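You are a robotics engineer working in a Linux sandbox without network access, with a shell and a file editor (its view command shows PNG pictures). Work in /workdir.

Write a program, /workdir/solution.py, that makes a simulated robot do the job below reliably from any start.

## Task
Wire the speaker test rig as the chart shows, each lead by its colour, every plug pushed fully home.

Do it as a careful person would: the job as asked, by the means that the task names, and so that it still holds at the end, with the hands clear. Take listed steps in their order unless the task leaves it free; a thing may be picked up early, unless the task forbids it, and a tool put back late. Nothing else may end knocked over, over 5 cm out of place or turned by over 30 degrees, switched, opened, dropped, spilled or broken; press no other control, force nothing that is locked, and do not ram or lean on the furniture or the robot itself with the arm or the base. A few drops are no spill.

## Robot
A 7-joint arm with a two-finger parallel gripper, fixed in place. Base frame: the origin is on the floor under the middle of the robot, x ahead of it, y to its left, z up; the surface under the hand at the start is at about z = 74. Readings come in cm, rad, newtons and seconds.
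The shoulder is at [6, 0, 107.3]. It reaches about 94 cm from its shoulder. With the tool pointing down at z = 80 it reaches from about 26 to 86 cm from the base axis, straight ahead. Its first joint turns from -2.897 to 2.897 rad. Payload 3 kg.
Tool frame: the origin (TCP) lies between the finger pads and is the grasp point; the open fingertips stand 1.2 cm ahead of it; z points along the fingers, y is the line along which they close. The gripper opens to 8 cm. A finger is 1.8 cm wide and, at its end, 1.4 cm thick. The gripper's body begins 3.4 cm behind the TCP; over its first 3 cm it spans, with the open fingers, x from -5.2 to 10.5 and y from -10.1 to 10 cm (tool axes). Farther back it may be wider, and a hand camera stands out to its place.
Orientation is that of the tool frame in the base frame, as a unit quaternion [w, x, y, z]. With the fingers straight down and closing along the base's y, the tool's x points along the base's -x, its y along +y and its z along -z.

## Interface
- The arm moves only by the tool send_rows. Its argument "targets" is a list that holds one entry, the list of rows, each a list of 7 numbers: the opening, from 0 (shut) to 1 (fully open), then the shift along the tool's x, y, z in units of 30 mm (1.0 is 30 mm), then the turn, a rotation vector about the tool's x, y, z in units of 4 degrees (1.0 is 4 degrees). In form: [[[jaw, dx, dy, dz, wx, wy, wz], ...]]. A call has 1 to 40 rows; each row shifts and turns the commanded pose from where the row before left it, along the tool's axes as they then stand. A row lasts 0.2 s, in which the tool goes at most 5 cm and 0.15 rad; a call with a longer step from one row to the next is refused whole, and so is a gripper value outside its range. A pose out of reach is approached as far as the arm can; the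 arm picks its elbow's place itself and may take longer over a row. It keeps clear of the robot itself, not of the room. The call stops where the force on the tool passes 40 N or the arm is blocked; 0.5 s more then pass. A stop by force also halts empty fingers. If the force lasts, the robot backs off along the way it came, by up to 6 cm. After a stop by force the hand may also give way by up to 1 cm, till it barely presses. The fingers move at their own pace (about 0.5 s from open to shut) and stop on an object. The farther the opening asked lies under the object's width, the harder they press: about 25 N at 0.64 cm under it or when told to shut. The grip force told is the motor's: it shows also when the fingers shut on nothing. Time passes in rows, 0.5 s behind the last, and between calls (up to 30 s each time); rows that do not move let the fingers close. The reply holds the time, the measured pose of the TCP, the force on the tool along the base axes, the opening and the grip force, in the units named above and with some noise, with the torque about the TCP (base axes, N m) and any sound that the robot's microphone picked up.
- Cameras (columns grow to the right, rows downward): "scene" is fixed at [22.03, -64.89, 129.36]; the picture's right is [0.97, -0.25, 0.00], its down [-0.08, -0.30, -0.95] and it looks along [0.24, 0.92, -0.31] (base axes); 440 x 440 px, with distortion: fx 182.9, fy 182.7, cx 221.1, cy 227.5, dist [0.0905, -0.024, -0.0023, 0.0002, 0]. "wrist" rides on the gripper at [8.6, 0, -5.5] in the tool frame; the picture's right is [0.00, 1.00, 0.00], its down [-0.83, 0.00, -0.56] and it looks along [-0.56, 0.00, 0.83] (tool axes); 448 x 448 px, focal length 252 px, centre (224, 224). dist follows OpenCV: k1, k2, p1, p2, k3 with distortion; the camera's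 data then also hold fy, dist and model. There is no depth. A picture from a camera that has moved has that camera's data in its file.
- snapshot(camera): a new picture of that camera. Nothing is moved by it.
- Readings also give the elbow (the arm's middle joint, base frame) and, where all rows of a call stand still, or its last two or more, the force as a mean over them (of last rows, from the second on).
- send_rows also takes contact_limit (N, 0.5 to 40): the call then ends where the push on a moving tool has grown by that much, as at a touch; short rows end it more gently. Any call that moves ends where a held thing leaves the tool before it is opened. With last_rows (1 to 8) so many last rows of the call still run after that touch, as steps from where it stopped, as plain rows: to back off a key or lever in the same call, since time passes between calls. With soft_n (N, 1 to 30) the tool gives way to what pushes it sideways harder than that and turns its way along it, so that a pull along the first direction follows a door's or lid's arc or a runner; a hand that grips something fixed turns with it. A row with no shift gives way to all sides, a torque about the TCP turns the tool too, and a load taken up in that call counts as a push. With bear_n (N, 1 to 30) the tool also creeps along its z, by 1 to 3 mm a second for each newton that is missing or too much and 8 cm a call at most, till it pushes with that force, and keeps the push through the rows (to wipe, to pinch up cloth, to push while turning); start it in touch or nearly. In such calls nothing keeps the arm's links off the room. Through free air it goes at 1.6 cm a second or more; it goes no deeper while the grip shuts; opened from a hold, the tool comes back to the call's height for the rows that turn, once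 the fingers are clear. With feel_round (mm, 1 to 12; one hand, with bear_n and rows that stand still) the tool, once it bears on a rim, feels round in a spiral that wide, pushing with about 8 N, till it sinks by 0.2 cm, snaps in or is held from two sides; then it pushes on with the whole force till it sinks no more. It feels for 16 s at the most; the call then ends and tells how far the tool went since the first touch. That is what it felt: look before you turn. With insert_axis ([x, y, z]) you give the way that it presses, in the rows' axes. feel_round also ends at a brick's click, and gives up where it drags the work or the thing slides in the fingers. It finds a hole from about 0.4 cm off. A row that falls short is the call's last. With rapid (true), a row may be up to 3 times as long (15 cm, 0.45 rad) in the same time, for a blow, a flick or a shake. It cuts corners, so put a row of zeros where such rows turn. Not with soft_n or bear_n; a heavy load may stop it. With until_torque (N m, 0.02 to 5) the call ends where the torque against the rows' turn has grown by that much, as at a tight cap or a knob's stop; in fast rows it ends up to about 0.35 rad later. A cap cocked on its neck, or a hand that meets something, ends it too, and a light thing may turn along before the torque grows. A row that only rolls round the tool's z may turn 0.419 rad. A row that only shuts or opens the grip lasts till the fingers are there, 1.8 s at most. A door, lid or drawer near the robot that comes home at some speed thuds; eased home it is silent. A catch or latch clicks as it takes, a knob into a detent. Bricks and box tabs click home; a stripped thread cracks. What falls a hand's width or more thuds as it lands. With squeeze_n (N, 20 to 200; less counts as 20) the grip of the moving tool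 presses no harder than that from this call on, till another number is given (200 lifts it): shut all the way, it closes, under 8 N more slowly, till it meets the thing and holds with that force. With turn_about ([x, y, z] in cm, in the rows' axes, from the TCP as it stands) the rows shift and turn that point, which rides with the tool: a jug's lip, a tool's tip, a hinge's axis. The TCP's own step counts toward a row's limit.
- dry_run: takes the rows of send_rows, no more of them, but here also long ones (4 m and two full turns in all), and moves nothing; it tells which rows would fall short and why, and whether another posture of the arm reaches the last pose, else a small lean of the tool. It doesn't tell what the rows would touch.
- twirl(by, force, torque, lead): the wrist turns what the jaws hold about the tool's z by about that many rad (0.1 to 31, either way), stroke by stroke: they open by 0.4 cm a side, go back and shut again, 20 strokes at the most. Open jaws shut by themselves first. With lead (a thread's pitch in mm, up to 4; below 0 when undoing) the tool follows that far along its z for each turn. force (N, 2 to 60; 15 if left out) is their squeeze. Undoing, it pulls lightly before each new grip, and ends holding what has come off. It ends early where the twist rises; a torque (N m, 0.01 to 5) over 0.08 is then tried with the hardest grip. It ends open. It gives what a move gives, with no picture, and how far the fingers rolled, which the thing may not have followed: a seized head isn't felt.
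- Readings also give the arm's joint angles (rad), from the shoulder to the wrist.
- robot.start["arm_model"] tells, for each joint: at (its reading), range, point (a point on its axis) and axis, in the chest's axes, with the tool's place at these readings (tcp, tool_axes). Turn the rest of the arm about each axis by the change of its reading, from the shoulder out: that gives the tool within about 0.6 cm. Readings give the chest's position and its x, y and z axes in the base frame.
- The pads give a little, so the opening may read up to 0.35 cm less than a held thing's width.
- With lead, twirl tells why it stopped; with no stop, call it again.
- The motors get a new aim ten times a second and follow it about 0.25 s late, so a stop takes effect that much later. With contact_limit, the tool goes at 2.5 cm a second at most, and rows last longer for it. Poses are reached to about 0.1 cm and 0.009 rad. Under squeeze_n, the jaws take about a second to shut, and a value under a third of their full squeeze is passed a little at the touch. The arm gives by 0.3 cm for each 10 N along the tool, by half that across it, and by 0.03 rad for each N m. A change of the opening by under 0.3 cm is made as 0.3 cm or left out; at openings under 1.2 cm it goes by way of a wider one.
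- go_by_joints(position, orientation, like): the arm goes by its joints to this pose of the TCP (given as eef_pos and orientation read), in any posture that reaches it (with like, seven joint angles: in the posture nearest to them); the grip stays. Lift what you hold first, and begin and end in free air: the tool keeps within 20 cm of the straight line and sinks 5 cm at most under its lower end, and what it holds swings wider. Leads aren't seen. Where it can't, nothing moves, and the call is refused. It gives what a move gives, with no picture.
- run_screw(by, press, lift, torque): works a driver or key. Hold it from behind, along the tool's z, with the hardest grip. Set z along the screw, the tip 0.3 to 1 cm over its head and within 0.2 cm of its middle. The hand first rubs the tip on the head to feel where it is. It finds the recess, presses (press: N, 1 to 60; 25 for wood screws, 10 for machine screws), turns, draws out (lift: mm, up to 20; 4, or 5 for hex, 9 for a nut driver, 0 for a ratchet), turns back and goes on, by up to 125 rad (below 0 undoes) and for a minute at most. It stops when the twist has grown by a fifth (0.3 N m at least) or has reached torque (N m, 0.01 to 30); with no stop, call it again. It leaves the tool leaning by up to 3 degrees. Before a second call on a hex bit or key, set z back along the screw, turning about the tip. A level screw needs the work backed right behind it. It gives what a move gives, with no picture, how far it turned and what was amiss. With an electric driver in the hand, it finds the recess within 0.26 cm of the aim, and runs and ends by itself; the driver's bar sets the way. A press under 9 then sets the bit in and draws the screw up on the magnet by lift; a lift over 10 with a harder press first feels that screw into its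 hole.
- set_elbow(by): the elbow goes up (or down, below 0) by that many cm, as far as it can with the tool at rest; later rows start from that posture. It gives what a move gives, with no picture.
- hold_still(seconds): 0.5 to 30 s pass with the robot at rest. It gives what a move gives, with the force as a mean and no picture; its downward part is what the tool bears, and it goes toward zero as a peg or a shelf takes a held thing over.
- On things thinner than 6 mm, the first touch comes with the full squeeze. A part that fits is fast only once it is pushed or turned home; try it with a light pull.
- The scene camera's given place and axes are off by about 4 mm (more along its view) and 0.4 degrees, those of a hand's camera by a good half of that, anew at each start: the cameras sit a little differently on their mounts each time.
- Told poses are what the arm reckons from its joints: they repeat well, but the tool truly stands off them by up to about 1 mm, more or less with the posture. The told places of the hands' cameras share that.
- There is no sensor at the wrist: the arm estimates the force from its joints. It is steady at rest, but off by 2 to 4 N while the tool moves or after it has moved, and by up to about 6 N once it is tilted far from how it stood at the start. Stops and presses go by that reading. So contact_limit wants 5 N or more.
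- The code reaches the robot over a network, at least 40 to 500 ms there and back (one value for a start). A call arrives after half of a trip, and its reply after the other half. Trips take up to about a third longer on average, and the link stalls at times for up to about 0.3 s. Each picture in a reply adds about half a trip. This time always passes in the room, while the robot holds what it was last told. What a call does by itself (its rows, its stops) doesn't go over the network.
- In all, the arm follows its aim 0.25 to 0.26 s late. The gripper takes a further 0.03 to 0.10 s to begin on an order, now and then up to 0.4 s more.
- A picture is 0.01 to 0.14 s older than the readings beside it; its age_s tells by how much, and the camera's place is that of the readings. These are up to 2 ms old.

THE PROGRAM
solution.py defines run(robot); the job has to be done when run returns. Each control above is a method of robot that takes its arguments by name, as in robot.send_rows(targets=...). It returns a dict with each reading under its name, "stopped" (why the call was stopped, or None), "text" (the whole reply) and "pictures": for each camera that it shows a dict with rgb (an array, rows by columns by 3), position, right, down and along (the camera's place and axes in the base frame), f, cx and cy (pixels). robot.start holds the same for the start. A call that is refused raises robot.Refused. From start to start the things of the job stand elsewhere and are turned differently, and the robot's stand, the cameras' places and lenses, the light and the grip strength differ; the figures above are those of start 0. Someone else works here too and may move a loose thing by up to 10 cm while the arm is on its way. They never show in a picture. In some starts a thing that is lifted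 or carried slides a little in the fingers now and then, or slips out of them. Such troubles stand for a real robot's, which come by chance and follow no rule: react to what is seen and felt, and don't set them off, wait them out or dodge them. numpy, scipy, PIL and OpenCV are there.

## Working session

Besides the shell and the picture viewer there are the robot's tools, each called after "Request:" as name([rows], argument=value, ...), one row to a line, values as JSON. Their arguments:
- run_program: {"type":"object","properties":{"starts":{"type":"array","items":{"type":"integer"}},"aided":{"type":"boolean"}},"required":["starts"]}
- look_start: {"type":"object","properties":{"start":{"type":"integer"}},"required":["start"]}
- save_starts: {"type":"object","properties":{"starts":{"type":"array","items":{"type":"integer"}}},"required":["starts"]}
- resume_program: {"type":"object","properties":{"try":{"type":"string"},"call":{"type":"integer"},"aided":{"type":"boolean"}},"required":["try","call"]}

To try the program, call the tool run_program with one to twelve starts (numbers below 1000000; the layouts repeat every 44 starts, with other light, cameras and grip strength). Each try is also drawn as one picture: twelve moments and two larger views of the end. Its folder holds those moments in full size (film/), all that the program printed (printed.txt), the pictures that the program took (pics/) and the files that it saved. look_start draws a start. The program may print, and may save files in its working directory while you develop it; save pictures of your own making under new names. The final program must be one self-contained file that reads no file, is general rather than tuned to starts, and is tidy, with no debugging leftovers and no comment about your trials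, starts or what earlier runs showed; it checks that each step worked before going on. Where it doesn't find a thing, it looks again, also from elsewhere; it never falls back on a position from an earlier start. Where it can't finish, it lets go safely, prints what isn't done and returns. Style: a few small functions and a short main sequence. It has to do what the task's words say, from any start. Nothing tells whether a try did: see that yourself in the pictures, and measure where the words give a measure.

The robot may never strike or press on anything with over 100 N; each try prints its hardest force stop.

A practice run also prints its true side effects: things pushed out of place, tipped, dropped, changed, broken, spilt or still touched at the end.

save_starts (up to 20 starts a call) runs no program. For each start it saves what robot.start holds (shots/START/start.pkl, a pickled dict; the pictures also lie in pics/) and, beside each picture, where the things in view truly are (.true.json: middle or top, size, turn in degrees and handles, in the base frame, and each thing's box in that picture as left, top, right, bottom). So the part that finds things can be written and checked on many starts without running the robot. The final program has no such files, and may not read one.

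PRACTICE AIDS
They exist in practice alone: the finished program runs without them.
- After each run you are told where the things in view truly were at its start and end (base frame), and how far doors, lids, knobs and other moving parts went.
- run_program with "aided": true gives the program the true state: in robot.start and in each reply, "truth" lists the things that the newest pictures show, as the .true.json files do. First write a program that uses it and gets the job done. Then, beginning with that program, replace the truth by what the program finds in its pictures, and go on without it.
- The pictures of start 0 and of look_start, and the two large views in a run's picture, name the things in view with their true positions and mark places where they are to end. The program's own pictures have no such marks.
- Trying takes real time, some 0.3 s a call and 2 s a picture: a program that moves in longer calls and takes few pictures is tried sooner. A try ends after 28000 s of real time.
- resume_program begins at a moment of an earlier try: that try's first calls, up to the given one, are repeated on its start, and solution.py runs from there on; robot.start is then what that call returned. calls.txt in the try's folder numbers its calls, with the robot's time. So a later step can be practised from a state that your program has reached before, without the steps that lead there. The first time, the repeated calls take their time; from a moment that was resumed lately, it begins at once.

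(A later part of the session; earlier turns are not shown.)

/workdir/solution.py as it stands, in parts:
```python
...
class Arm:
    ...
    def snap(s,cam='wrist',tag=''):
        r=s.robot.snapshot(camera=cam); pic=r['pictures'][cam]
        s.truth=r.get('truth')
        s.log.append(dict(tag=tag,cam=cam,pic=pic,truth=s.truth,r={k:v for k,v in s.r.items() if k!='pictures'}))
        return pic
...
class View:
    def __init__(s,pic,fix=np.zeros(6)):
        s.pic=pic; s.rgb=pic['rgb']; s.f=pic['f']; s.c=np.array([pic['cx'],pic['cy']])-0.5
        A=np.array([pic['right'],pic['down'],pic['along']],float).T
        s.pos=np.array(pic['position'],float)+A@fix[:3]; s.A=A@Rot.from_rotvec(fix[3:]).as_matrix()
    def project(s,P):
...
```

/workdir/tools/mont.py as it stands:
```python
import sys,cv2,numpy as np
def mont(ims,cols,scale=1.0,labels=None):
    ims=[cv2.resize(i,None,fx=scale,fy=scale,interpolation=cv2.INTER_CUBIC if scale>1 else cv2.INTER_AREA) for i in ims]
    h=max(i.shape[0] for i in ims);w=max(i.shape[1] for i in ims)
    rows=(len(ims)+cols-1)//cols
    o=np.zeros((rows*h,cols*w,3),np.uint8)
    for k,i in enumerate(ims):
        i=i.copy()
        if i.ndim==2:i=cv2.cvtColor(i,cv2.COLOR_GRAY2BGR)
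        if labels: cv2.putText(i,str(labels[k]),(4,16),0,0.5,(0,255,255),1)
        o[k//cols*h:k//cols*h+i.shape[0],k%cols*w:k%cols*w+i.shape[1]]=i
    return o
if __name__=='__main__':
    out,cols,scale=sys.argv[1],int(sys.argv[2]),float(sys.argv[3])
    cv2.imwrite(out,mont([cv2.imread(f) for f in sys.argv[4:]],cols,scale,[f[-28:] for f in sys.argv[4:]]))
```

```bash
mkdir -p /workdir/src && cd /workdir/src && cat > a_arm.py <<'E'
"""Wire the speaker test rig as its chart shows.

Work is done in the rig's frame: x points into the boxes, whose faces lie at x = 0, y to the
left with the first socket at y = 0, and z is the height. The hand's frame has x ahead, y left
and z up. A plug's pose is the middle of its body with its heading, pitch and roll. Lengths are
in cm, angles in degrees, forces in N.
"""
import copy
from collections import Counter, namedtuple
from functools import lru_cache
from itertools import combinations, product

import cv2
import numpy as np
from scipy.optimize import least_squares
from scipy.spatial.transform import Rotation

# The rig: heights, and each socket's place, hole radius and the length of the pin that it takes.
BENCH, SOCKET_Z, BOX_TOP = 74.0, 78.5, 82.5
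SOCKET_Y = -np.array([0, 5, 14, 18.5, 25.5, 30, 39, 44, 52, 63.5])
HOLE = [0.33] * 8 + [0.19] * 2
PIN = [3.0] * 8 + [1.4] * 2
CHART_SLOTS = np.array([0, 0.080, 0.223, 0.293, 0.404, 0.476, 0.619, 0.694, 0.820, 1])

# The leads' colours as log(red / green) and log(blue / green), counted from the bench's colour.
HUE = {'white': (0.2, 0.11), 'red': (1.3, 0.03), 'blue': (-0.32, 0.68),
       'yellow': (0.37, -1.08), 'green': (-0.62, -0.38)}

# A plug's body is a box with these inner corners, rounded off by ROUND.
HALF_BODY, ROUND, LYING_Z, CABLE_Z = 1.6, 0.2, BENCH + 0.7, BENCH + 0.25
CORNERS = np.array([(x, y * wide, z * 0.52) for x, wide in ((-1.4, 0.52), (1.42, 0.48))
                    for y in (-1, 1) for z in (-1, 1)])

AHEAD, LEFT, UP = np.eye(3)
HAND_TO_TOOL = np.diag([-1.0, 1.0, -1.0])

Plug = namedtuple('Plug', 'colour pose score')
Grip = namedtuple('Grip', 'cost place heading tilt width on_body clear')


def frame(heading, pitch=0.0, roll=0.0):
    return Rotation.from_euler('ZYX', [heading, -pitch, roll], degrees=True).as_matrix()


def ramp(x, low, high):
    return np.clip((x - low) / (high - low), 0, 1)


def wrap(angle):
    return (angle + 180) % 360 - 180


def distance(a, b):
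    return np.linalg.norm(np.subtract(a, b), axis=-1)


def segment_distance(points, a, b):
    along = np.clip((points - a) @ (b - a) / ((b - a) @ (b - a) + 1e-9), 0, 1)
    return distance(points, a + along[..., None] * (b - a))


def body_point(pose, ahead):
    return pose[:3] + ahead * frame(*pose[3:])[:, 0]


def socket_place(socket):
    return np.array([0, SOCKET_Y[socket], SOCKET_Z])


class Stuck(Exception):
    """The job cannot go on."""


class Placing:
    """Where a level frame stands in the robot's base frame."""

    def __init__(self, x=0.0, y=0.0, heading=0.0):
        self.origin, self.heading, self.axes = np.array([x, y, 0.0]), heading, frame(heading)

    def to_base(self, point):
        return np.asarray(point, float) @ self.axes.T + self.origin

    def from_base(self, point):
        return (np.asarray(point, float) - self.origin) @ self.axes


# ---------------------------------------------------------------- the arm

class Arm:
    """Moves the hand in the rig's frame and keeps track of the commanded pose."""

    def __init__(self, robot):
        self.robot, self.state = robot, robot.start
        self.rig, self.mount, self.width = Placing(), np.zeros(6), 8.0
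        self.aim = self.measured()

    def measured(self):
        w, x, y, z = self.state['orientation']
        return np.array(self.state['eef_pos'], float), Rotation.from_quat([x, y, z, w]).as_matrix()

    @property
    def place(self):
        return self.rig.from_base(self.state['eef_pos'])

    @property
    def axes(self):
        return self.rig.axes.T @ self.measured()[1] @ HAND_TO_TOOL

    @property
    def force(self):
        return self.rig.axes.T @ self.state['contact_force']

    def goal(self, place, axes):
        return self.rig.to_base(place), self.aim[1] if axes is None else self.rig.axes @ axes @ HAND_TO_TOOL

    def rows(self, goal, step, turn):
        shift = goal[0] - self.aim[0]
        spin = Rotation.from_matrix(self.aim[1].T @ goal[1]).as_rotvec()
        count = int(np.ceil(max(1, np.linalg.norm(shift) / step, np.linalg.norm(spin) / turn)))
        turned = [self.aim[1] @ Rotation.from_rotvec(spin * i / count).as_matrix() for i in range(count)]
        return [[float(v) for v in (self.width / 8, *(axes.T @ shift / count / 3), *np.degrees(spin / count / 4))]
                for axes in turned]

    def send(self, rows, **options):
        self.state = self.robot.send_rows(targets=[rows], **options)
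        if self.state['stopped'] or 'bear_n' in options:
            self.aim = self.measured()
        return not self.state['stopped']

    def move(self, place, axes=None, step=4.5, settle=0, **options):
        """Go straight to a pose; False if something stopped the hand."""
        goal = self.goal(place, axes)
        rows = self.rows(goal, step, 0.13) + self.still_rows(settle)
        self.aim = goal
        return all(self.send(rows[i:i + 40], **options) for i in range(0, len(rows), 40))

    def creep(self, place, axes=None, limit=10):
        return self.move(place, axes, step=0.5, contact_limit=limit)

    def still_rows(self, count):
        return [[float(self.width) / 8, 0, 0, 0, 0, 0, 0]] * count

    def set_jaws(self, width):
        self.width = width
        self.send(self.still_rows(2))
        return self.state['opening']

    def reaches(self, place, axes):
        rows = self.rows(self.goal(place, axes), 400, 6)
        try:
            return 'short' not in self.robot.dry_run(targets=[rows])['text']
        except self.robot.Refused:
            return False

    def rise(self, height=BOX_TOP + 3):
        if self.place[2] < height - 0.5:
            self.move([*self.place[:2], height], step=2)

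    def picture(self):
        return self.robot.snapshot(camera='wrist')['pictures']['wrist']

    def look(self):
        return Look(self.picture(), self.mount, self.rig)

    def look_from(self, place, axes):
        self.rise()
        self.width = 8.0
        self.move(place, axes, settle=1)
        return self.look()


E
cat > b_view.py <<'E'
# ---------------------------------------------------------------- pictures

def pick(image, pixels):
    """The image's values at pixel places of any shape."""
    flat = pixels.astype(np.float32).reshape(-1, pixels.shape[-2], 2)
    values = cv2.remap(image, flat[..., 0], flat[..., 1], cv2.INTER_LINEAR)
    return values.reshape(pixels.shape[:-1] + image.shape[2:])


def log_grey(rgb):
    return np.log(cv2.cvtColor(rgb, cv2.COLOR_RGB2GRAY).astype(np.float32) + 8)


def hue_match(chroma, hue):
    """How far each pixel's chroma goes along a hue, and how far off it, in units of that hue."""
    hue = np.asarray(hue) / np.dot(hue, hue)
    return chroma @ hue, np.abs(chroma @ [-hue[1], hue[0]])


class View:
    """A wrist picture with its camera in the rig's frame; mount corrects the camera's seat."""

    def __init__(self, picture, mount, rig):
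        self.rgb, self.focal = picture['rgb'], picture['f']
        self.centre = np.array([picture['cx'], picture['cy']]) - 0.5
        axes = rig.axes.T @ np.array([picture['right'], picture['down'], picture['along']], float).T
        self.place = rig.from_base(picture['position']) + axes @ mount[:3]
        self.axes = axes @ Rotation.from_rotvec(mount[3:]).as_matrix()

    def project(self, points):
        local = (np.asarray(points, float) - self.place) @ self.axes
        return self.centre + self.focal * local[..., :2] / np.maximum(local[..., 2:], 0.1)

    def at_height(self, pixels, height):
        """Where the pixels' rays come down to a height; rays that don't are taken far away."""
        rays = np.insert((pixels - self.centre) / self.focal, 2, 1, axis=-1) @ self.axes.T
        return self.place + rays * ((height - self.place[2]) / np.minimum(rays[..., 2], -1e-3))[..., None]

    def seen_from(self, origin, axes):
        other = copy.copy(self)
        other.place, other.axes = (self.place - origin) @ axes, axes.T @ self.axes
        return other


class Look(View):
    """A view of the bench, with a map of each lead's colour."""

    def __init__(self, picture, mount, rig):
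        super().__init__(picture, mount, rig)
        v, u = np.indices(self.rgb.shape[:2])
        x, y, _ = np.moveaxis(self.at_height(np.dstack([u, v]), BENCH), -1, 0)
        off_hand = (v < 283) | ((np.abs(u - 224) < 60) & (v < 420))
        self.open_bench = ((x < 0) & (y > -73) & (y < 10) & off_hand).astype(np.float32)
        bench = (self.open_bench > 0) & (x > -33) & (v < 283)
        soft = cv2.GaussianBlur(self.rgb.astype(np.float32), (0, 0), 0.7) + 6
        self.colour = soft / np.median(soft[bench] if bench.any() else soft[v < 283], axis=0)
        logs = np.log(self.colour)
        chroma = logs[..., [0, 2]] - logs[..., 1:2]
        self.tint = {}
        for colour, hue in HUE.items():
            along, off = hue_match(chroma, hue)
            if colour == 'white':
                tint = ramp(along, 0.3, 0.7) * ramp(along, 2, 1.5) * ramp(off, 0.8, 0.5)
                tint *= ramp(self.stands_out(logs[..., [0, 2]].mean(2)), 0.1, 0.4)
            else:
                tint = ramp(along - 1.2 * off, 0.25, 0.6)
            self.tint[colour] = tint.astype(np.float32)

    @staticmethod
    def stands_out(brightness):
        coarse = np.clip(brightness[::4, ::4] * 60 + 128, 0, 255).astype(np.uint8)
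        return brightness - (cv2.resize(cv2.medianBlur(coarse, 21), brightness.shape[::-1]) - 128.0) / 60

    def sees(self, point):
        u, v = self.project(point)
        return 14 < u < 434 and 14 < v < 420 and self.open_bench[int(v), int(u)] > 0


# ---------------------------------------------------------------- finding the rig and reading the chart

def dark_spots(rgb):
    grey = log_grey(rgb)
    smooth = cv2.GaussianBlur(grey, (0, 0), 0.7)
    angles = np.linspace(0, 2 * np.pi, 16, endpoint=False)
    circle = np.column_stack([np.cos(angles), np.sin(angles)])
    spots, kept = [], []
    for size in (1.0, 1.6, 2.5):
        depth = cv2.GaussianBlur(grey, (0, 0), 2 * size) - cv2.GaussianBlur(grey, (0, 0), size)
        for v, u in np.argwhere((depth == cv2.dilate(depth, np.ones((5, 5)))) & (depth > 0.025)):
            ring = pick(smooth, [u, v] + 2.8 * size * circle) - smooth[v, u]
            if ring.min() > max(0.1, 0.6 * np.median(ring)):
                spots.append((depth[v, u], u, v))
    for _, u, v in sorted(spots, reverse=True):
        if all(distance((u, v), other) > 4 for other in kept):
            kept.append((u, v))
    return np.array(kept, float).reshape(-1, 2)


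def match_socket_row(view):
    """The placing of the rig that explains most dark spots as its sockets, or None."""
    spots = view.at_height(dark_spots(view.rgb), SOCKET_Z)[:, :2]
    best_score, best = 5.5, None
    for first, second in product(spots, spots):
        span = distance(first, second)
        if not 8 < span < 62:
            continue
        right = (second - first) / span
        ahead = np.array([-right[1], right[0]])
        row = (spots - first)[np.abs((spots - first) @ ahead) < 0.5] @ right
        if (first - view.place[:2]) @ ahead < 5 or len(row) < 6:
            continue
        for a, b in combinations(SOCKET_Y, 2):
            if abs(a - b - span) < 0.04 * span + 0.2:
                miss = np.abs(a - row[:, None] * (a - b) / span - SOCKET_Y).min(0)
                score = np.maximum(0, 1 - (miss / 0.5) ** 2).sum()
                if score > best_score:
                    origin = (first + second + right * (a + b)) / 2
                    best_score, best = score, Placing(*origin, np.degrees(np.arctan2(ahead[1], ahead[0])))
    return best


def find_hole(view, socket, reach):
    """The middle of an empty socket's hole, sought near its expected place, or None."""
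    grain, radius = 0.04, HOLE[socket]
    margin, search = int(2.2 * radius / grain), int(reach / grain)
    steps = np.arange(-margin - search, margin + search + 1) * grain
    face = socket_place(socket) + steps[None, :, None] * LEFT + steps[:, None, None] * UP
    patch = pick(log_grey(view.rgb), view.project(face))
    out = np.hypot(*np.meshgrid(steps[search:-search], steps[search:-search]))
    match = cv2.matchTemplate(patch, ramp(out - radius, -0.06, 0.06).astype(np.float32), cv2.TM_CCOEFF_NORMED)
    _, best, _, (i, j) = cv2.minMaxLoc(match)
    if best < 0.7 or not (0 < i < 2 * search and 0 < j < 2 * search):
        return None
    spot = patch[j:j + len(out), i:i + len(out)]
    finer = [0.5 * (a - c) / min(a - 2 * b + c, -1e-9) for a, b, c in (match[j, i - 1:i + 2], match[j - 1:j + 2, i])]
    hole = face[j + margin, i + margin] + grain * np.array([0, *finer])
    u, v = view.project(hole)
    dark = spot[out > 1.5 * radius].mean() - spot[out < 0.5 * radius].mean() > 0.15
    return hole if dark and 8 < u < 440 and 8 < v < 420 else None


def adjust(pictures, rig):
    """Fit the rig's placing and the camera's seat to the holes; None if they don't agree."""
    values = np.array([*rig.origin[:2], rig.heading, *np.zeros(6)])

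    def views(values):
        return [View(picture, values[3:], Placing(*values[:3])) for picture in pictures]

    def misses(values):
        now = views(values)
        return np.concatenate([now[k].project(socket_place(socket)) - pixel for k, socket, pixel in sightings]
                              + [values[3:6] / 0.4, values[6:] / 0.006])

    for reach in (1.4, 0.5, 0.3):
        holes = [(k, view, socket, find_hole(view, socket, reach)) for k, view in enumerate(views(values))
                 for socket in range(10) if distance(socket_place(socket), view.place) < 38]
        sightings = [(k, socket, view.project(hole)) for k, view, socket, hole in holes if hole is not None]
        if len(sightings) < 15:
            return None
        values = least_squares(misses, values, loss='cauchy' if reach < 1 else 'soft_l1', f_scale=0.7,
                               x_scale=[1] * 6 + [0.03] * 3).x
    print('cal', values.round(3), len(sightings), np.median(np.abs(misses(values))).round(2))  #D
    if np.median(np.abs(misses(values))) > 0.7 or len({socket for _, socket, _ in sightings}) < 8:
        return None
    return Placing(*values[:3]), values[3:]


def rig_guesses(arm):
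    """Rough placings of the rig, from the first picture and then from one lookout after another."""
    yield match_socket_row(View(arm.robot.start['pictures']['wrist'], arm.mount, arm.rig))
    bearing = np.degrees(np.arctan2(arm.place[1], arm.place[0]))
    headings = sorted((-60, -30, 0, 25, 50, 75), key=lambda heading: abs(heading - bearing - 10))
    for (radius, height), heading in product(((46, 104), (52, 98), (38, 100)), headings):
        arm.rise(height - 2)
        arm.move(frame(heading) @ [radius, 0, height], frame(heading, 8), settle=1)
        yield match_socket_row(View(arm.picture(), arm.mount, arm.rig))


def locate_rig(arm):
    poses = [(-9, -9, 86, 25, 0), (-8, -13, 88, -25, 25), (-8, -26, 86, 25, 20),
             (-9, -32, 88, -10, -5), (-8, -46, 86, -30, 10), (-8, -52, 88, 10, 25)]
    for rough in filter(None, rig_guesses(arm)):
        pictures = []
        for *place, heading, tilt in poses:
            arm.move(rough.to_base(place), frame(rough.heading + heading, tilt), settle=1)
            pictures.append(arm.picture())
        fitted = adjust(pictures, rough)
        if fitted:
            arm.rig, arm.mount = fitted
            return
    raise Stuck('the rig was not found')


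def chart_terminals(view):
    """The colour of each terminal on the chart, from left to right, or None."""
    y, z = np.meshgrid(np.arange(0, -64, -0.15), np.arange(104, 86, -0.3))
    sheet = pick(cv2.GaussianBlur(view.rgb, (0, 0), 0.7), view.project(np.dstack([20 + 0 * y, y, z])))
    logs = np.log((sheet + 6.0) / (np.median(sheet, axis=(0, 1)) + 6))
    chroma = logs[..., [0, 2]] - logs[..., 1:2]
    masks = {}
    for colour in HUE.keys() - {'white'}:
        along, off = hue_match(chroma, np.subtract(HUE[colour], HUE['white']))
        masks[colour] = cv2.erode((along - off > 0.4).astype(np.uint8), np.ones((3, 2)))
    for row in range(len(sheet)):
        runs = {colour: np.flatnonzero(np.diff(mask[row], prepend=0, append=0)).reshape(-1, 2)
                for colour, mask in masks.items()}
        dots = sorted((run.mean(), colour) for colour in runs for run in runs[colour])
        if any(len(found) != 2 for found in runs.values()):
            continue
        across = np.array([place for place, _ in dots])
        for slots in combinations(range(10), 8):
            line = np.polyfit(CHART_SLOTS[list(slots)], across, 1)
            if np.abs(np.polyval(line, CHART_SLOTS[list(slots)]) - across).max() < 0.012 * line[0]:
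                colours = dict(zip(slots, (colour for _, colour in dots)))
                return [colours.get(slot, 'white') for slot in range(10)]
    return None


def read_chart(arm):
    for *place, tilt in ((-5, -31, 106, 40), (-12, -31, 104, 45), (-2, -27, 102, 48), (-10, -36, 108, 38)):
        arm.move(place, frame(0, tilt), settle=1)
        wiring = chart_terminals(View(arm.picture(), arm.mount, arm.rig))
        if wiring:
            return wiring
    raise Stuck('the chart could not be read')


E
cat > c_plug.py <<'E'
# ---------------------------------------------------------------- finding plugs and cables

def outline(view, pose):
    """Points of the body's inner box along its outline, and the outline's normals in the picture."""
    pixels = view.project(CORNERS @ frame(*pose[3:]).T + pose[:3])
    hull = cv2.convexHull(pixels.astype(np.float32), returnPoints=False)[:, 0]
    points, normals = [], []
    for i, j in zip(hull, np.roll(hull, -1)):
        side = pixels[j] - pixels[i]
        normal = np.array([side[1], -side[0]]) / (np.hypot(*side) + 1e-9)
        count = int(np.clip(round(np.hypot(*side) / 2), 1, 12))
        for share in (np.arange(count) + 0.5) / count:
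            points.append(CORNERS[i] + share * (CORNERS[j] - CORNERS[i]))
            normals.append(normal * np.sign(normal @ (pixels[i] - pixels.mean(0))))
    return np.array(points), np.array(normals)


def rim(view, pose, points, normals):
    placed = points @ frame(*pose[3:]).T + pose[:3]
    return view.project(placed) + normals * (ROUND * view.focal / distance(placed, view.place))[:, None]


def find_edges(look, colour, pose, reach):
    """For each outline point the nearby edge of the plug's colour, and how sure it is."""
    points, normals = outline(look, pose)
    start = rim(look, pose, points, normals)
    offsets = np.arange(-reach - 2, reach + 2.1, 0.5)
    pixels = start[:, None] + offsets[:, None] * normals[:, None]
    sideways = (normals @ [[0, 1], [-1, 0]])[:, None]
    neutral = np.exp(np.insert(HUE['white'], 1, 0))
    values = np.mean([pick(look.colour, pixels + k * sideways) for k in (-1.5, 0, 1.5)], axis=0) / neutral
    tint = pick(look.tint[colour], pixels)
    offsets, inner, outer = offsets[4:-4], tint[:, :-8], tint[:, 8:]
    step = values[:, 2:-6] - values[:, 6:-2]
    grey = step.mean(2)
    tone = distance(step, grey[..., None])
    if colour == 'white':
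        slope = strength = np.hypot(2 * tone, 0.5 * grey)
    else:
        hue = np.insert(np.subtract(HUE[colour], HUE['white']), 1, 0)
        hue = (hue - hue.mean()) / distance(hue, hue.mean())
        slope = np.hypot(tone, 0.3 * grey)
        fading = np.log((values[:, :-8] + 1e-3) / (values[:, 8:] + 1e-3)) @ hue
        strength = 0.6 * np.maximum(fading, 0) * slope / (slope.max(1, keepdims=True) + 1e-6)
    score = np.sqrt(strength) * (0.5 + np.maximum(inner - outer, 0)) * (1 - 0.8 * outer)
    score *= np.exp(-0.25 * (offsets / reach) ** 2)
    near = np.abs(np.arange(len(offsets)) - score.argmax(1)[:, None]) <= 3
    peak = (np.maximum(slope - 0.6 * (slope * near).max(1, keepdims=True), 0) + 1e-9) * near
    edges = start + (peak @ offsets / peak.sum(1))[:, None] * normals
    return points, normals, edges, ramp(score.max(1), 0.06, 0.16) * ((start > 3) & (start < 444)).all(1)


def fit_body(looks, colour, guess, slack, reaches=(7, 5, 3, 2)):
    """Fit a plug's pose to its outlines; also gives the share of the outline that was found."""
    pose, stiffness = np.array(guess, float), np.array(slack, float) ** -2
    nudges = np.diag([0.01] * 3 + [0.2] * 3)

    def gaps(pose):
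        return np.concatenate([((rim(look, pose, points, normals) - edges) * normals).sum(1)
                               for look, (points, normals, edges, _) in zip(looks, found)])

    for reach in reaches:
        found = [find_edges(look, colour, pose, reach) for look in looks]
        sure = np.concatenate([edge[3] for edge in found])
        slopes = np.array([(gaps(pose + nudge) - gaps(pose)) / nudge.sum() for nudge in nudges])
        for _ in range(3):
            gap = gaps(pose)
            weighted = slopes * sure / (1 + (gap / (0.4 * reach)) ** 2) ** 2
            pose -= np.linalg.solve(weighted @ slopes.T + np.diag(stiffness),
                                    weighted @ gap + (pose - guess) * stiffness)
    return pose, float(np.mean(sure * np.exp(-(gaps(pose) / 1.2) ** 2)))


def spot_plugs(look, colour):
    """Rough poses of thick patches of a colour that have a cable at one end only."""
    grid = np.stack(np.meshgrid(np.arange(-38, 0, 0.15), np.arange(-73, 11, 0.15), LYING_Z), -1)[:, :, 0]
    marks = np.array([(x, y, 0, 1 / 12) for x in (-1.2, -0.4, 0.4, 1.2) for y in (-0.45, 0, 0.45)]
                     + [(x, 0, 0, 0.5 / 4) for x in (-2.1, -2.6, -3.1, -3.6)]
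                     + [(x, 0, 0, -0.7 / 3) for x in (2.7, 3.1, 3.5)]
                     + [(x, y, 0, -0.6 / 8) for x in (-3, -1, 1, 2.6) for y in (-1.5, 1.5)])
    headings = np.arange(-180, 180, 10.0)
    turned = np.array([marks[:, :3] @ frame(heading).T for heading in headings])
    shifts = 0.3 * np.array(list(product(range(-3, 4), range(-3, 4), [0])))
    tint = look.tint[colour] * look.open_bench
    thick = cv2.erode(pick(tint, look.project(grid)), cv2.getStructuringElement(cv2.MORPH_ELLIPSE, (7, 7)))
    thick = cv2.GaussianBlur(thick, (0, 0), 4)
    for middle in grid[(thick == cv2.dilate(thick, np.ones((13, 13)))) & (thick > 0.08)]:
        scores = pick(tint, look.project(middle + shifts[:, None, None] + turned)) @ marks[:, 3]
        i, j = np.unravel_index(scores.argmax(), scores.shape)
        if scores[i, j] > 0.75:
            yield Plug(colour, np.array([*(middle + shifts[i]), headings[j], 0, 0]), scores[i, j])


def find_plugs(looks, colour):
    """The plugs of a colour that lie on the bench, the surest first."""
    found = []
    for rough in sorted((plug for look in looks for plug in spot_plugs(look, colour)), key=lambda plug: -plug.score):
        showing = [look for look in looks if look.sees(rough.pose[:3])]
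        if showing and all(distance(rough.pose[:2], plug.pose[:2]) > 1.0 for plug in found):
            pose, share = fit_body(showing, colour, rough.pose, (2, 2, 0.3, 30, 6, 8))
            if share > 0.45 and all(distance(pose[:2], plug.pose[:2]) > 1.2 for plug in found):
                found.append(Plug(colour, pose, rough.score + 2 * share))
    return sorted(found, key=lambda plug: -plug.score)


def trace_cables(looks, colour):
    """Points along the cables of a colour, placed in depth by two looks."""
    heights = np.arange(CABLE_Z, SOCKET_Z + 1.5, 0.125)
    tints = [look.tint[colour] * look.open_bench for look in looks]
    traced = [np.zeros((0, 3))]
    for this, other in ((0, 1), (1, 0)):
        depth = cv2.distanceTransform((tints[this] > 0.5).astype(np.uint8), cv2.DIST_L2, 5)
        ridge = np.argwhere((depth > 1) & (depth > cv2.dilate(depth, np.ones((3, 3))) - 0.3))[:, ::-1]
        if len(ridge):
            rays = np.stack([looks[this].at_height(ridge, height) for height in heights], 1)
            pixels = looks[other].project(rays)
            match = pick(cv2.GaussianBlur(tints[other], (0, 0), 1.6), pixels)
            level = (match > 0.93 * match.max(1, keepdims=True)).argmax(1)
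            level[(match.max(1) < 0.4) | (level < 3)] = 0
            sure = (match.max(1) > 0.4) | (pick(looks[other].open_bench, pixels)[:, 0] < 0.5)
            traced.append(rays[np.arange(len(rays)), level][sure])
    return np.unique(np.round(np.concatenate(traced) * 4), axis=0) / 4


def front_pitch(look, pose):
    """A held plug's pitch, from the first change of tone between the box's face and the body."""
    rear = body_point(pose, -1.5)
    pitches = pose[4] + np.arange(28, -20, -0.5)
    edge = np.array([(2.98, y, 0.68) for y in np.linspace(-0.48, 0.48, 17)])
    values = pick(look.colour, look.project([rear + edge @ frame(0, pitch).T for pitch in pitches]))
    grey = values.mean(2)
    lit = cv2.erode(ramp(grey / np.median(grey[:24]), 0.7, 0.85), np.ones((5, 3))) + 0.02
    rows = np.log((values * lit[..., None]).sum(1))
    tone = rows - rows.mean(1, keepdims=True)
    steps = [distance(tone[i + 1:i + 5].mean(0), tone[i - 5:i - 1].mean(0)) for i in range(5, len(tone) - 5)]
    for i, step in enumerate(steps):
        if step > 0.024 and step == max(steps[max(0, i - 4):i + 5]):
            return pitches[i + 5]
    return pose[4]


def measure_held(look, colour, guess):
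    """The held plug's pose in the hand's frame, from a look in that frame at a box's face, or None."""
    shifts = [(0, 0), (0, 0.3), (0, -0.3), (0.6, 0.3), (-0.6, -0.3), (0.4, 0.6), (-0.4, -0.6), (-1, -0.7)]
    fits = [fit_body([look], colour, guess + [x, 0, z, 0, pitch, 0], (0.4, 0.4, 0.4, 0.4, 6, 0.6), (6, 3, 2))
            for x, z in shifts for pitch in (-14, -7, 0, 7, 14)]
    pose, share = max(fits, key=lambda fit: fit[1] - 0.004 * abs(fit[0][4] - guess[4]))
    print('   held', pose.round(2), round(share, 2), 'guess', guess.round(2), 'front %.1f' % front_pitch(look, pose))  #D
    if share < 0.45:
        return None
    pitch = front_pitch(look, pose)
    return np.array([*(body_point(pose, -1.5) + 1.5 * frame(0, pitch)[:, 0]), 0, pitch, 0])


class Bench:
    """What is known of the wiring, the filled sockets and the loose plugs."""

    def __init__(self, wiring):
        self.wiring, self.filled, self.loose, self.tries = wiring, set(), [], Counter()

    def empty_sockets(self, colour):
        return [s for s in range(10) if self.wiring[s] == colour and s not in self.filled]

    def plugs(self, colour):
        return [plug for plug in self.loose if plug.colour == colour]

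    def lacks_plugs(self):
        return any(len(self.plugs(colour)) < len(self.empty_sockets(colour)) for colour in HUE)

    def update(self, looks):
        unseen = [plug for plug in self.loose if not any(look.sees(plug.pose[:3]) for look in looks)]
        self.loose = []
        for colour in HUE:
            wanted = len(self.empty_sockets(colour))
            found = find_plugs(looks, colour) if wanted else []
            found += [plug for plug in unseen if plug.colour == colour
                      and all(distance(plug.pose[:2], new.pose[:2]) > 3 for new in found)]
            self.loose += sorted(found, key=lambda plug: -plug.score)[:wanted]

    def forget(self, plug):
        self.loose = [other for other in self.loose if other is not plug]


def look_down(arm, x, y, height=92):
    """A look at the bench around x, y, as nearly from above as the arm reaches."""
    for tilt in (-10, 0, 10, 20):
        place = [np.clip(x - 3, -26, -12) - 0.3 * (tilt + 10), np.clip(y, -64, 7), height]
        if arm.reaches(place, frame(0, tilt)):
            break
    return arm.look_from(place, frame(0, tilt))


def search_bench(arm, bench):
    """Look over the whole bench, from other places again as long as a plug is missing."""
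    for x, height, across in ((-14, 96, (-9, -31, -53)), (-8, 92, (0, -20, -42, -60)), (-24, 94, (-5, -25, -45, -60))):
        order = sorted(across, reverse=bool(arm.place[1] > -30))
        bench.update([look_down(arm, x, y, height) for y in order])
        if not bench.lacks_plugs():
            return


E
cat > d_plan.py <<'E'
# ---------------------------------------------------------------- planning

def pair_up(bench):
    """Give each loose plug a socket, such that no lead crosses itself."""
    jobs = []
    for colour in HUE:
        plugs = sorted(bench.plugs(colour), key=lambda plug: -body_point(plug.pose, -3)[1])
        sockets = bench.empty_sockets(colour)
        if len(plugs) == 1:
            sockets.sort(key=lambda socket: abs(SOCKET_Y[socket] - plugs[0].pose[1]))
        jobs += zip(plugs, sockets)
    return jobs


def next_job(bench):
    """The plug and socket to do next, so that cables come to lie over few plugs that are still loose."""
    jobs = pair_up(bench)
    places = np.array([body_point(plug.pose, -0.5)[:2] for plug, _ in jobs])

    @lru_cache(None)
    def covering(job, finishes_lead):
        plug, socket = jobs[job]
        start = np.array([-2, SOCKET_Y[socket]])
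        if finishes_lead:
            sides = [y for y, colour in zip(SOCKET_Y, bench.wiring) if colour == plug.colour]
            path = [(-2, sides[0]), (-15, sides[0]), (-19, np.mean(sides)), (-15, sides[1]), (-2, sides[1])]
        else:
            bend = np.mean([body_point(other.pose, -17)[:2] for other in bench.plugs(plug.colour)], axis=0)
            path = [start, start - [8, 0], (bend + start - [18, 0]) / 2]
        path = np.array(path, float)
        gap = np.min([segment_distance(places, a, b) for a, b in zip(path, path[1:])], axis=0)
        return np.exp(-(gap / 3) ** 2)

    @lru_cache(None)
    def cheapest(left):
        options = []
        for job in left:
            rest = left - {job}
            last = all(jobs[other][0].colour != jobs[job][0].colour for other in rest)
            unfinished = sum(count == 1 for count in Counter(jobs[other][0].colour for other in rest).values())
            cost = covering(job, last)[list(rest)].sum() + 0.1 * unfinished
            cost += (0.1 * bench.tries[jobs[job][1]] + 0.0005 * abs(places[job, 1] - SOCKET_Y[jobs[job][1]])) * len(rest)
            options.append((cost + cheapest(rest)[0], job))
        return min(options, default=(0, None))

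    return jobs[cheapest(frozenset(range(len(jobs))))[1]]


def follow_cable(cable, pose):
    """Places and headings along the first stretch of a plug's cable."""
    place, heading, stretch = body_point(pose, -3.0), pose[3], []
    for _ in range(7):
        near = cable[distance(cable[:, :2], (place - frame(heading)[:, 0])[:2]) < 0.6]
        if not len(near):
            break
        step = place - near.mean(0)
        place, heading = near.mean(0), heading + 0.6 * wrap(np.degrees(np.arctan2(step[1], step[0])) - heading)
        stretch.append((place, heading))
    return stretch


def obstacles_around(plug, bench, looks):
    """Points on everything else that lies near a plug, and the plug's own stretch of cable."""
    points, stretch = [], []
    for colour in HUE:
        cable = trace_cables(looks, colour)
        if colour == plug.colour:
            stretch = follow_cable(cable, plug.pose)
            path = [body_point(plug.pose, 4.6), body_point(plug.pose, -3)] + [place for place, _ in stretch]
            for a, b in zip(path, path[1:]):
                cable = cable[(segment_distance(cable[:, :2], a[:2], b[:2]) > 0.7) | (cable[:, 2] > b[2] + 1.5)]
        points.append(cable)
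    for other in bench.loose:
        if other is not plug:
            shape = [(x, y, 0.45) for x in np.arange(-1.4, 1.5, 0.2) for y in (-0.45, 0, 0.45)]
            shape += [(x, 0, 0.1) for x in np.arange(-3, HALF_BODY + PIN[bench.wiring.index(other.colour)], 0.2)]
            points.append(np.array(shape) @ frame(*other.pose[3:]).T + other.pose[:3])
    points = np.concatenate(points)
    return points[distance(points[:, :2], plug.pose[:2]) < 22], stretch


def hand_is_clear(place, axes, filled):
    """Whether the hand keeps off the boxes and the plugs in them."""
    palm = [(x, y, 3.4) for x in (-1.7, 1.7) for y in np.arange(-10, 10.1, 1)]
    rest = [(x, side * y, z) for x, y, z in ((3.2, 10, 9), (5.2, 2, 4.4), (0.9, 3.2, -1.2)) for side in (-1, 1)]
    x, y, z = (np.array(palm + rest) @ axes.T + place).T
    on_plug = any(((x > -4) & (z < SOCKET_Z + 0.9) & (np.abs(y - SOCKET_Y[s]) < 1.5)).any() for s in filled)
    return x.max() < -0.4 and not on_plug


def crowding(obstacles, place, axes, width):
    """How much the fingers would land on, or shut in, at a pose."""
    x, y, z = ((obstacles - place) @ axes).T
    inside = ramp(np.abs(x), 1.5, 1.0) * ramp(z, -1.45, -1.2) * ramp(np.abs(y) - width / 2, 2.0, 1.5)
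    beside = ramp(np.abs(x), 2.0, 1.0) * ramp(z, 1.0, 2.0) * (np.abs(y) < width / 2 + 3.5)
    return (inside.sum() + 0.1 * beside.sum()) / 10


def fingertip_drop(tilt):
    return 1.2 * np.cos(np.radians(tilt)) + 0.9 * np.sin(np.radians(tilt))


def grip_options(plug, stretch, least_tilt):
    """Ways to take a plug: by its body, fit for plugging in, or else just to shift it."""
    tilts = sorted({max(least_tilt, tilt) for tilt in (15, 20, 26)})
    turns = np.sign(plug.pose[3]) * np.array([0, 10, 20, 30, -15])
    for back, lift, narrow, turn, tilt in product((0.5, 0.2, 0.9, 1.3, -0.6, 2.0), (0, 0.45), (None, 0, -1, 1), turns, tilts):
        on_body = 0 < back < 1.5
        width = 1.4 / np.cos(np.radians(turn)) + 1.8 * np.tan(np.radians(abs(turn))) + (1.6 if narrow is None else 0.9)
        place = body_point(plug.pose, -back) + frame(plug.pose[3])[:, 1] * 0.2 * (narrow or 0)
        place[2] = max(place[2], LYING_Z) - 0.48 + lift + fingertip_drop(tilt)
        cost = 0.3 * abs(back - 0.5) + 0.4 * lift + 0.01 * abs(turn) + 0.015 * (tilt - tilts[0])
        cost += (0 if narrow is None else 0.08 + 0.05 * abs(narrow)) + (0 if on_body else 0.7)
        yield Grip(cost, place, plug.pose[3] - turn, tilt, width, on_body, True)
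    for k, (place, heading) in enumerate(stretch):
        for turn, tilt in product(np.sign(heading) * np.array([0, 25]), (8, 20)):
            spot = np.array([*place[:2], max(BENCH + 0.03, place[2] - 0.6) + fingertip_drop(tilt)])
            yield Grip(1.3 + 0.06 * k + 0.01 * (abs(turn) + tilt), spot, heading - turn, tilt, 2.2, False, True)


def choose_grip(arm, bench, plug, socket, obstacles, stretch):
    """The least crowded grip that the arm reaches; later tries at a socket vary the choice."""
    chance = np.random.default_rng(bench.tries[socket])
    grips = []
    for grip in grip_options(plug, stretch, least_tilt(arm, socket)):
        axes = frame(grip.heading, grip.tilt)
        if abs(grip.heading) < 110 and hand_is_clear(grip.place, axes, bench.filled):
            crowd = crowding(obstacles, grip.place, axes, grip.width)
            luck = chance.uniform(0, 0.25) * min(3, max(0, bench.tries[socket] - 2))
            grips.append(grip._replace(cost=grip.cost + 2 * crowd + luck, clear=crowd < 0.35))
    beyond = []
    for grip in sorted(grips, key=lambda grip: grip.cost):
        if not any(grip.tilt <= other.tilt and distance(grip.place, other.place) < 1.5 for other in beyond):
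            if arm.reaches(grip.place, frame(grip.heading, grip.tilt)):
                return grip
            beyond.append(grip)
    return None


def free_spot(arm, plug, socket, obstacles):
    """A pose near a plug where it would lie clear of other things, pointing at the boxes."""
    options = []
    for x, y, heading in product(np.arange(-7, 4), np.arange(-9, 10), (0, np.clip(plug.pose[3], -25, 25))):
        pose = np.array([plug.pose[0] + x, plug.pose[1] + y, LYING_Z, heading, 0, 0])
        if -27 < pose[0] < -8 and -66 < pose[1] < 4:
            ahead, across, _ = ((obstacles - pose[:3]) @ frame(heading)).T
            beside = ramp(np.abs(ahead + 0.5), 3.5, 2) * ramp(np.abs(across), 4.2, 2.5)
            beneath = ramp(np.abs(ahead - 0.5), 5, 4) * ramp(np.abs(across), 1.5, 0.8)
            cost = np.sqrt((beside + beneath).sum() / 10) + 0.05 * np.hypot(x, y) + 0.08 * max(x, 0)
            options.append((cost + 0.01 * abs(pose[1] - SOCKET_Y[socket]) + 0.005 * abs(heading), tuple(pose)))
    for _, pose in sorted(options)[:40:4]:
        if arm.reaches(np.add(pose[:3], UP), frame(pose[3], 15)):
            return np.array(pose)
    return plug.pose


E
cat > e_act.py <<'E'
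# ---------------------------------------------------------------- handling

def socket_axes(arm, socket, tilt):
    """The hand's axes for a socket, rolled about the plug as far as reach demands, or None."""
    for roll in (0, 8, 15, 20):
        bearing = arm.rig.from_base([0, 0, 0])[1] - SOCKET_Y[socket]
        axes = frame(0, 0, -np.sign(bearing) * roll) @ frame(0, tilt)
        if arm.reaches(socket_place(socket) + [-0.3, 0, 1], axes):
            return axes
    return None


@lru_cache(None)
def least_tilt(arm, socket):
    return next((tilt for tilt in (15, 20, 24) if socket_axes(arm, socket, tilt - 1) is not None), 28)


def let_go(arm):
    """Open just enough and draw the hand off along the fingers."""
    arm.move(arm.place)
    arm.set_jaws(arm.state['opening'] + 1.3)
    arm.move(arm.place + 3 * arm.axes[:, 2], step=1)


def take(arm, plug, grip):
    """Shut the fingers at a grip, if the plug still lies there; False if nothing is held."""
    axes = frame(grip.heading, grip.tilt)
    arm.move(grip.place + 10 * axes[:, 2], axes)
    arm.width = 8.0
    if not arm.move(grip.place + 4.5 * axes[:, 2], axes, step=1.5, settle=1):
        return False
    pose, share = fit_body([arm.look()], plug.colour, plug.pose, (0.3, 1, 0.05, 10, 2, 4))
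    print('   above', (pose - plug.pose).round(2), round(share, 2))  #D
    if grip.clear and (share < 0.35 or distance(pose[:2], plug.pose[:2]) > 0.7):
        return False
    arm.set_jaws(grip.width)
    arm.creep(grip.place, axes, limit=8)
    short = arm.place[2] - grip.place[2]
    opening = arm.set_jaws(0) if short < 0.8 else 0
    print('   shut short %.2f opening %.2f force %.1f' % (short, opening, arm.state['grasp_force']))  #D
    if opening < 0.08:
        let_go(arm)
    return opening >= 0.08


def put_down(arm, plug, grip, spot):
    """Lay what the hand holds on the bench so that the plug comes to lie at a spot."""
    turn = spot[3] - plug.pose[3]
    place = spot[:3] + frame(turn) @ (grip.place - plug.pose[:3])
    axes = frame(spot[3] if grip.on_body else grip.heading + turn, grip.tilt)
    print('   put down at', spot[[0, 1, 3]].round(1))  #D
    if arm.place[2] > grip.place[2] + 2:
        arm.creep(arm.place - AHEAD)
        height = BOX_TOP
    else:
        height = grip.place[2] + 1.2
    arm.creep([*arm.place[:2], height])
    arm.creep([*place[:2], height], axes, limit=12)
    arm.creep([*arm.place[:2], max(place[2], BENCH + fingertip_drop(grip.tilt)) + 0.1], limit=7)
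    let_go(arm)


def push_home(arm, furthest, calm):
    """Push on until the plug bears hard; True if it did before the hand came to its furthest x."""
    aim, push = arm.place + 0.5 * AHEAD, 0
    for _ in range(12):
        before = arm.place[0]
        if not arm.move(aim, step=0.2, settle=2):
            return True
        push = calm - arm.force[0]
        if push > 25 or arm.place[0] > furthest:
            break
        aim = aim + AHEAD * np.clip(0.035 * (28 - push), 0.12, 0.6)
    print('   push %.1f, last advance %.2f, to furthest %.2f' % (push, arm.place[0] - before, furthest - arm.place[0]))  #D
    return push > 20


def plug_in(arm, colour, socket, held):
    """Carry the held plug to its socket and push it home; False if it is still loose in the hand."""
    hole, pin = socket_place(socket), PIN[socket]

    def place_for(offset):
        return hole + offset - axes @ body_point(held, HALF_BODY + pin)

    axes = socket_axes(arm, socket, -held[4])
    if axes is None or not (arm.creep([*arm.place[:2], BOX_TOP]) and arm.creep(place_for([-2, 0, 3.3]), axes)):
        return False
    for bias in (0, 0.3, -0.3):
        if not arm.creep(place_for([-2, 0, -1]), axes):
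            return False
        look, calm = arm.look(), arm.force[0]
        held = measure_held(look.seen_from(arm.place, arm.axes), colour, held)
        if held is None or not 5 < -held[4] < 33 or body_point(held, HALF_BODY)[0] < 1.45:
            return False
        seen = find_hole(look, socket, 0.6)
        hole, axes = hole if seen is None else seen, socket_axes(arm, socket, -held[4])
        print('   hole', None if seen is None else (seen - socket_place(socket)).round(2))  #D
        if axes is None or not (arm.creep(place_for([-1.2, 0, bias]), axes) and arm.creep(place_for([-0.4, 0, bias]))):
            continue
        check_truth(arm, colour, socket, held)  #D
        along = HAND_TO_TOOL @ axes.T @ AHEAD
        arm.send(arm.still_rows(3), bear_n=14, feel_round=5, insert_axis=[float(v) for v in along])
        depth = arm.place[0] - place_for(0)[0]
        print('   feel', (arm.place - place_for(0)).round(2), arm.state['stopped'])  #D
        if depth > 0.55:
            push_home(arm, min(place_for(0)[0] + pin + 0.7, -1.3), calm)
            print('   depth', (arm.place - place_for(0)).round(2), arm.state['stopped'])  #D
            return True
        arm.move(arm.place - 1.5 * AHEAD, step=0.5)
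    return False


def gap_at(looks, colour, socket):
    """How far the plug in a socket stands off the box's face, or None if there is no plug."""
    fits = [fit_body(looks, colour, [-HALF_BODY - gap, SOCKET_Y[socket], SOCKET_Z, 0, 0, roll],
                     (1, 0.2, 0.01, 0.5, 0.5, 15), (5, 3, 2)) for gap in (0, 0.6, 1.2, 2) for roll in (0, 30, -30)]
    pose, share = max(fits, key=lambda fit: fit[1])
    print('   gap', socket, colour, '%.2f' % (-HALF_BODY - pose[0]), 'share %.2f' % share, 'dy %.2f roll %.0f' % (pose[1] - SOCKET_Y[socket], pose[5]), len(looks))  #D
    return -HALF_BODY - pose[0] if share > 0.4 else None


def push_again(arm, socket, gap):
    """Take a plug that sits in its socket and push it home."""
    axes = socket_axes(arm, socket, least_tilt(arm, socket))
    if axes is None:
        return
    place = socket_place(socket) - (gap + 2.2) * AHEAD + 0.8 * axes[:, 2]
    arm.rise()
    arm.width = 3.0
    arm.move(place + 7 * axes[:, 2], axes)
    if arm.creep(place, limit=8) and arm.set_jaws(0) > 1:
        push_home(arm, -1.4, arm.force[0])
    let_go(arm)


def work_on(arm, bench, plug, socket, looks):
    """One try at a plug: plug it in if it can be gripped well, or else shift it to a better place."""
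    obstacles, stretch = obstacles_around(plug, bench, looks)
    grip = choose_grip(arm, bench, plug, socket, obstacles, stretch)
    note(arm, 'plan', plug=plug, socket=socket, grip=grip, obstacles=obstacles, stretch=stretch)  #D
    print('==', len(arm.robot.log), plug.colour, socket, plug.pose.round(1), grip and (round(grip.cost, 2), (frame(plug.pose[3]).T @ (grip.place - plug.pose[:3])).round(2), round(grip.heading), grip.tilt, round(grip.width, 1), grip.on_body, grip.clear))  #D
    if grip is None or not take(arm, plug, grip):
        return
    fit = grip.on_body and 1.1 < arm.state['opening'] < 1.6 and (grip.clear or bench.tries[socket] > 2)
    middle = arm.axes.T @ (plug.pose[:3] - arm.place) * [1, 0, 1]
    if fit and plug_in(arm, plug.colour, socket, np.array([*middle, 0, -grip.tilt, 0])):
        let_go(arm)
        bench.forget(plug)
        if gap_at([arm.look()], plug.colour, socket) is not None:
            bench.filled.add(socket)
    elif arm.state['opening'] > 0.08:
        print('   not plugged:', arm.state['stopped'], arm.state['opening'])  #D
        put_down(arm, plug, grip, free_spot(arm, plug, socket, obstacles))
    else:
        print('   lost:', arm.state['stopped'])  #D
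        let_go(arm)


def plug_in_loose_ends(arm, bench):
    for _ in range(45):
        if bench.lacks_plugs():
            search_bench(arm, bench)
        if not bench.loose:
            return
        wanted, socket = next_job(bench)
        x, y = wanted.pose[:2]
        sides = sorted((np.clip(y, -57, 0) + side for side in (-7, 7)), key=lambda side: abs(side - arm.place[1]))
        looks = [look_down(arm, x, side) for side in sides]
        bench.update(looks)
        for plug, partner in pair_up(bench):
            if partner == socket and distance(plug.pose[:2], (x, y)) < 9:
                bench.tries[socket] += 1
                work_on(arm, bench, plug, socket, looks)


def inspect_sockets(arm, bench):
    """Look at all sockets; gives the gaps of the plugs that are in them but not home."""
    looks = [arm.look_from([-8, y, 87], frame(0, 20)) for y in sorted(np.arange(4, -64, -9.5), reverse=bool(arm.place[1] > -30))]
    gaps = {socket: gap_at(sorted(looks, key=lambda look: abs(look.place[1] - SOCKET_Y[socket]))[:3], colour, socket)
            for socket, colour in enumerate(bench.wiring)}
    bench.filled = {socket for socket, gap in gaps.items() if gap is not None}
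    return {socket: gap for socket, gap in gaps.items() if gap is not None and gap > 0.28}


def wire_up(arm, bench):
    for _ in range(4):
        plug_in_loose_ends(arm, bench)
        proud = inspect_sockets(arm, bench)
        if len(bench.filled) == 10 and not proud:
            return
        for socket, gap in proud.items():
            push_again(arm, socket, gap)
    raise Stuck(f'empty sockets: {sorted(set(range(10)) - bench.filled)}; not surely home: {sorted(proud)}')


def run(robot):
    robot = Recorder(robot)  #D
    arm = Arm(robot)
    try:
        locate_rig(arm)
        note(arm, 'rig', rig=[*arm.rig.origin[:2], arm.rig.heading], fix=arm.mount)  #D
        wire_up(arm, Bench(read_chart(arm)))
        print('All ten plugs are home.')
    except Stuck as trouble:
        print('Not done:', trouble)
    finally:  #D
        robot.save()  #D
    arm.rise(BOX_TOP + 12)
E
cat > z_dev.py <<'E'


import pickle, sys
np.set_printoptions(suppress=True, linewidth=200)
class Recorder:
    def __init__(s, robot):
        s.robot, s.start, s.Refused, s.log, s.last, s.calls = robot, robot.start, robot.Refused, [], robot.start, 0
    def send_rows(s, **k):
        s.calls += 1; s.last = s.robot.send_rows(**k)
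        if s.last['stopped'] and 'bear_n' not in k: print('   [%d] stop in %s: %s' % (s.calls, sys._getframe(1).f_code.co_name and [sys._getframe(i).f_code.co_name for i in range(3, 7)], s.last['stopped'][:90]))
        return s.last
    def dry_run(s, **k):
        s.calls += 1; return s.robot.dry_run(**k)
    def snapshot(s, **k):
        s.calls += 1; r = s.robot.snapshot(**k)
        names = [sys._getframe(i).f_code.co_name for i in range(2, 5)]
        tag = [n for n in names if n not in ('look', 'look_from', '<listcomp>')][0]
        s.log.append(dict(tag=tag, pic=r['pictures']['wrist'], truth=r.get('truth'), call=s.calls, r={k: v for k, v in s.last.items() if k != 'pictures'}))
        return r
    def save(s):
        print('calls', s.calls, 'pictures', sum('pic' in e for e in s.log), 'time', s.last['time_s'])
        pickle.dump(s.log, open('log.pkl', 'wb'))
def note(arm, tag, **k):
    arm.robot.log.append(dict(tag=tag, call=arm.robot.calls, **{n: (tuple(v) if isinstance(v, tuple) else v) for n, v in k.items()}))
def check_truth(arm, colour, socket, held):
    T = [t for t in arm.robot.last.get('truth') or [] if t['name'] == colour + ' plug']
    if T:
        t = min(T, key=lambda t: distance(arm.rig.from_base(t['centre']), arm.place))
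        print('   truth centre', (arm.rig.from_base(t['centre']) - socket_place(socket) + AHEAD * (t['size'][2] / 2 + 0.4)).round(2), t['tilt'], round(wrap(t['yaw'] + 90 - arm.rig.heading)))
E
cat > /workdir/tools/build.sh <<'E'
#!/bin/bash
cd /workdir/src
if [ "$1" = final ]; then cat a_arm.py b_view.py c_plug.py d_plan.py e_act.py | grep -v '#D$' > ../solution.py
else cat a_arm.py b_view.py c_plug.py d_plan.py e_act.py z_dev.py > ../solution.py; fi
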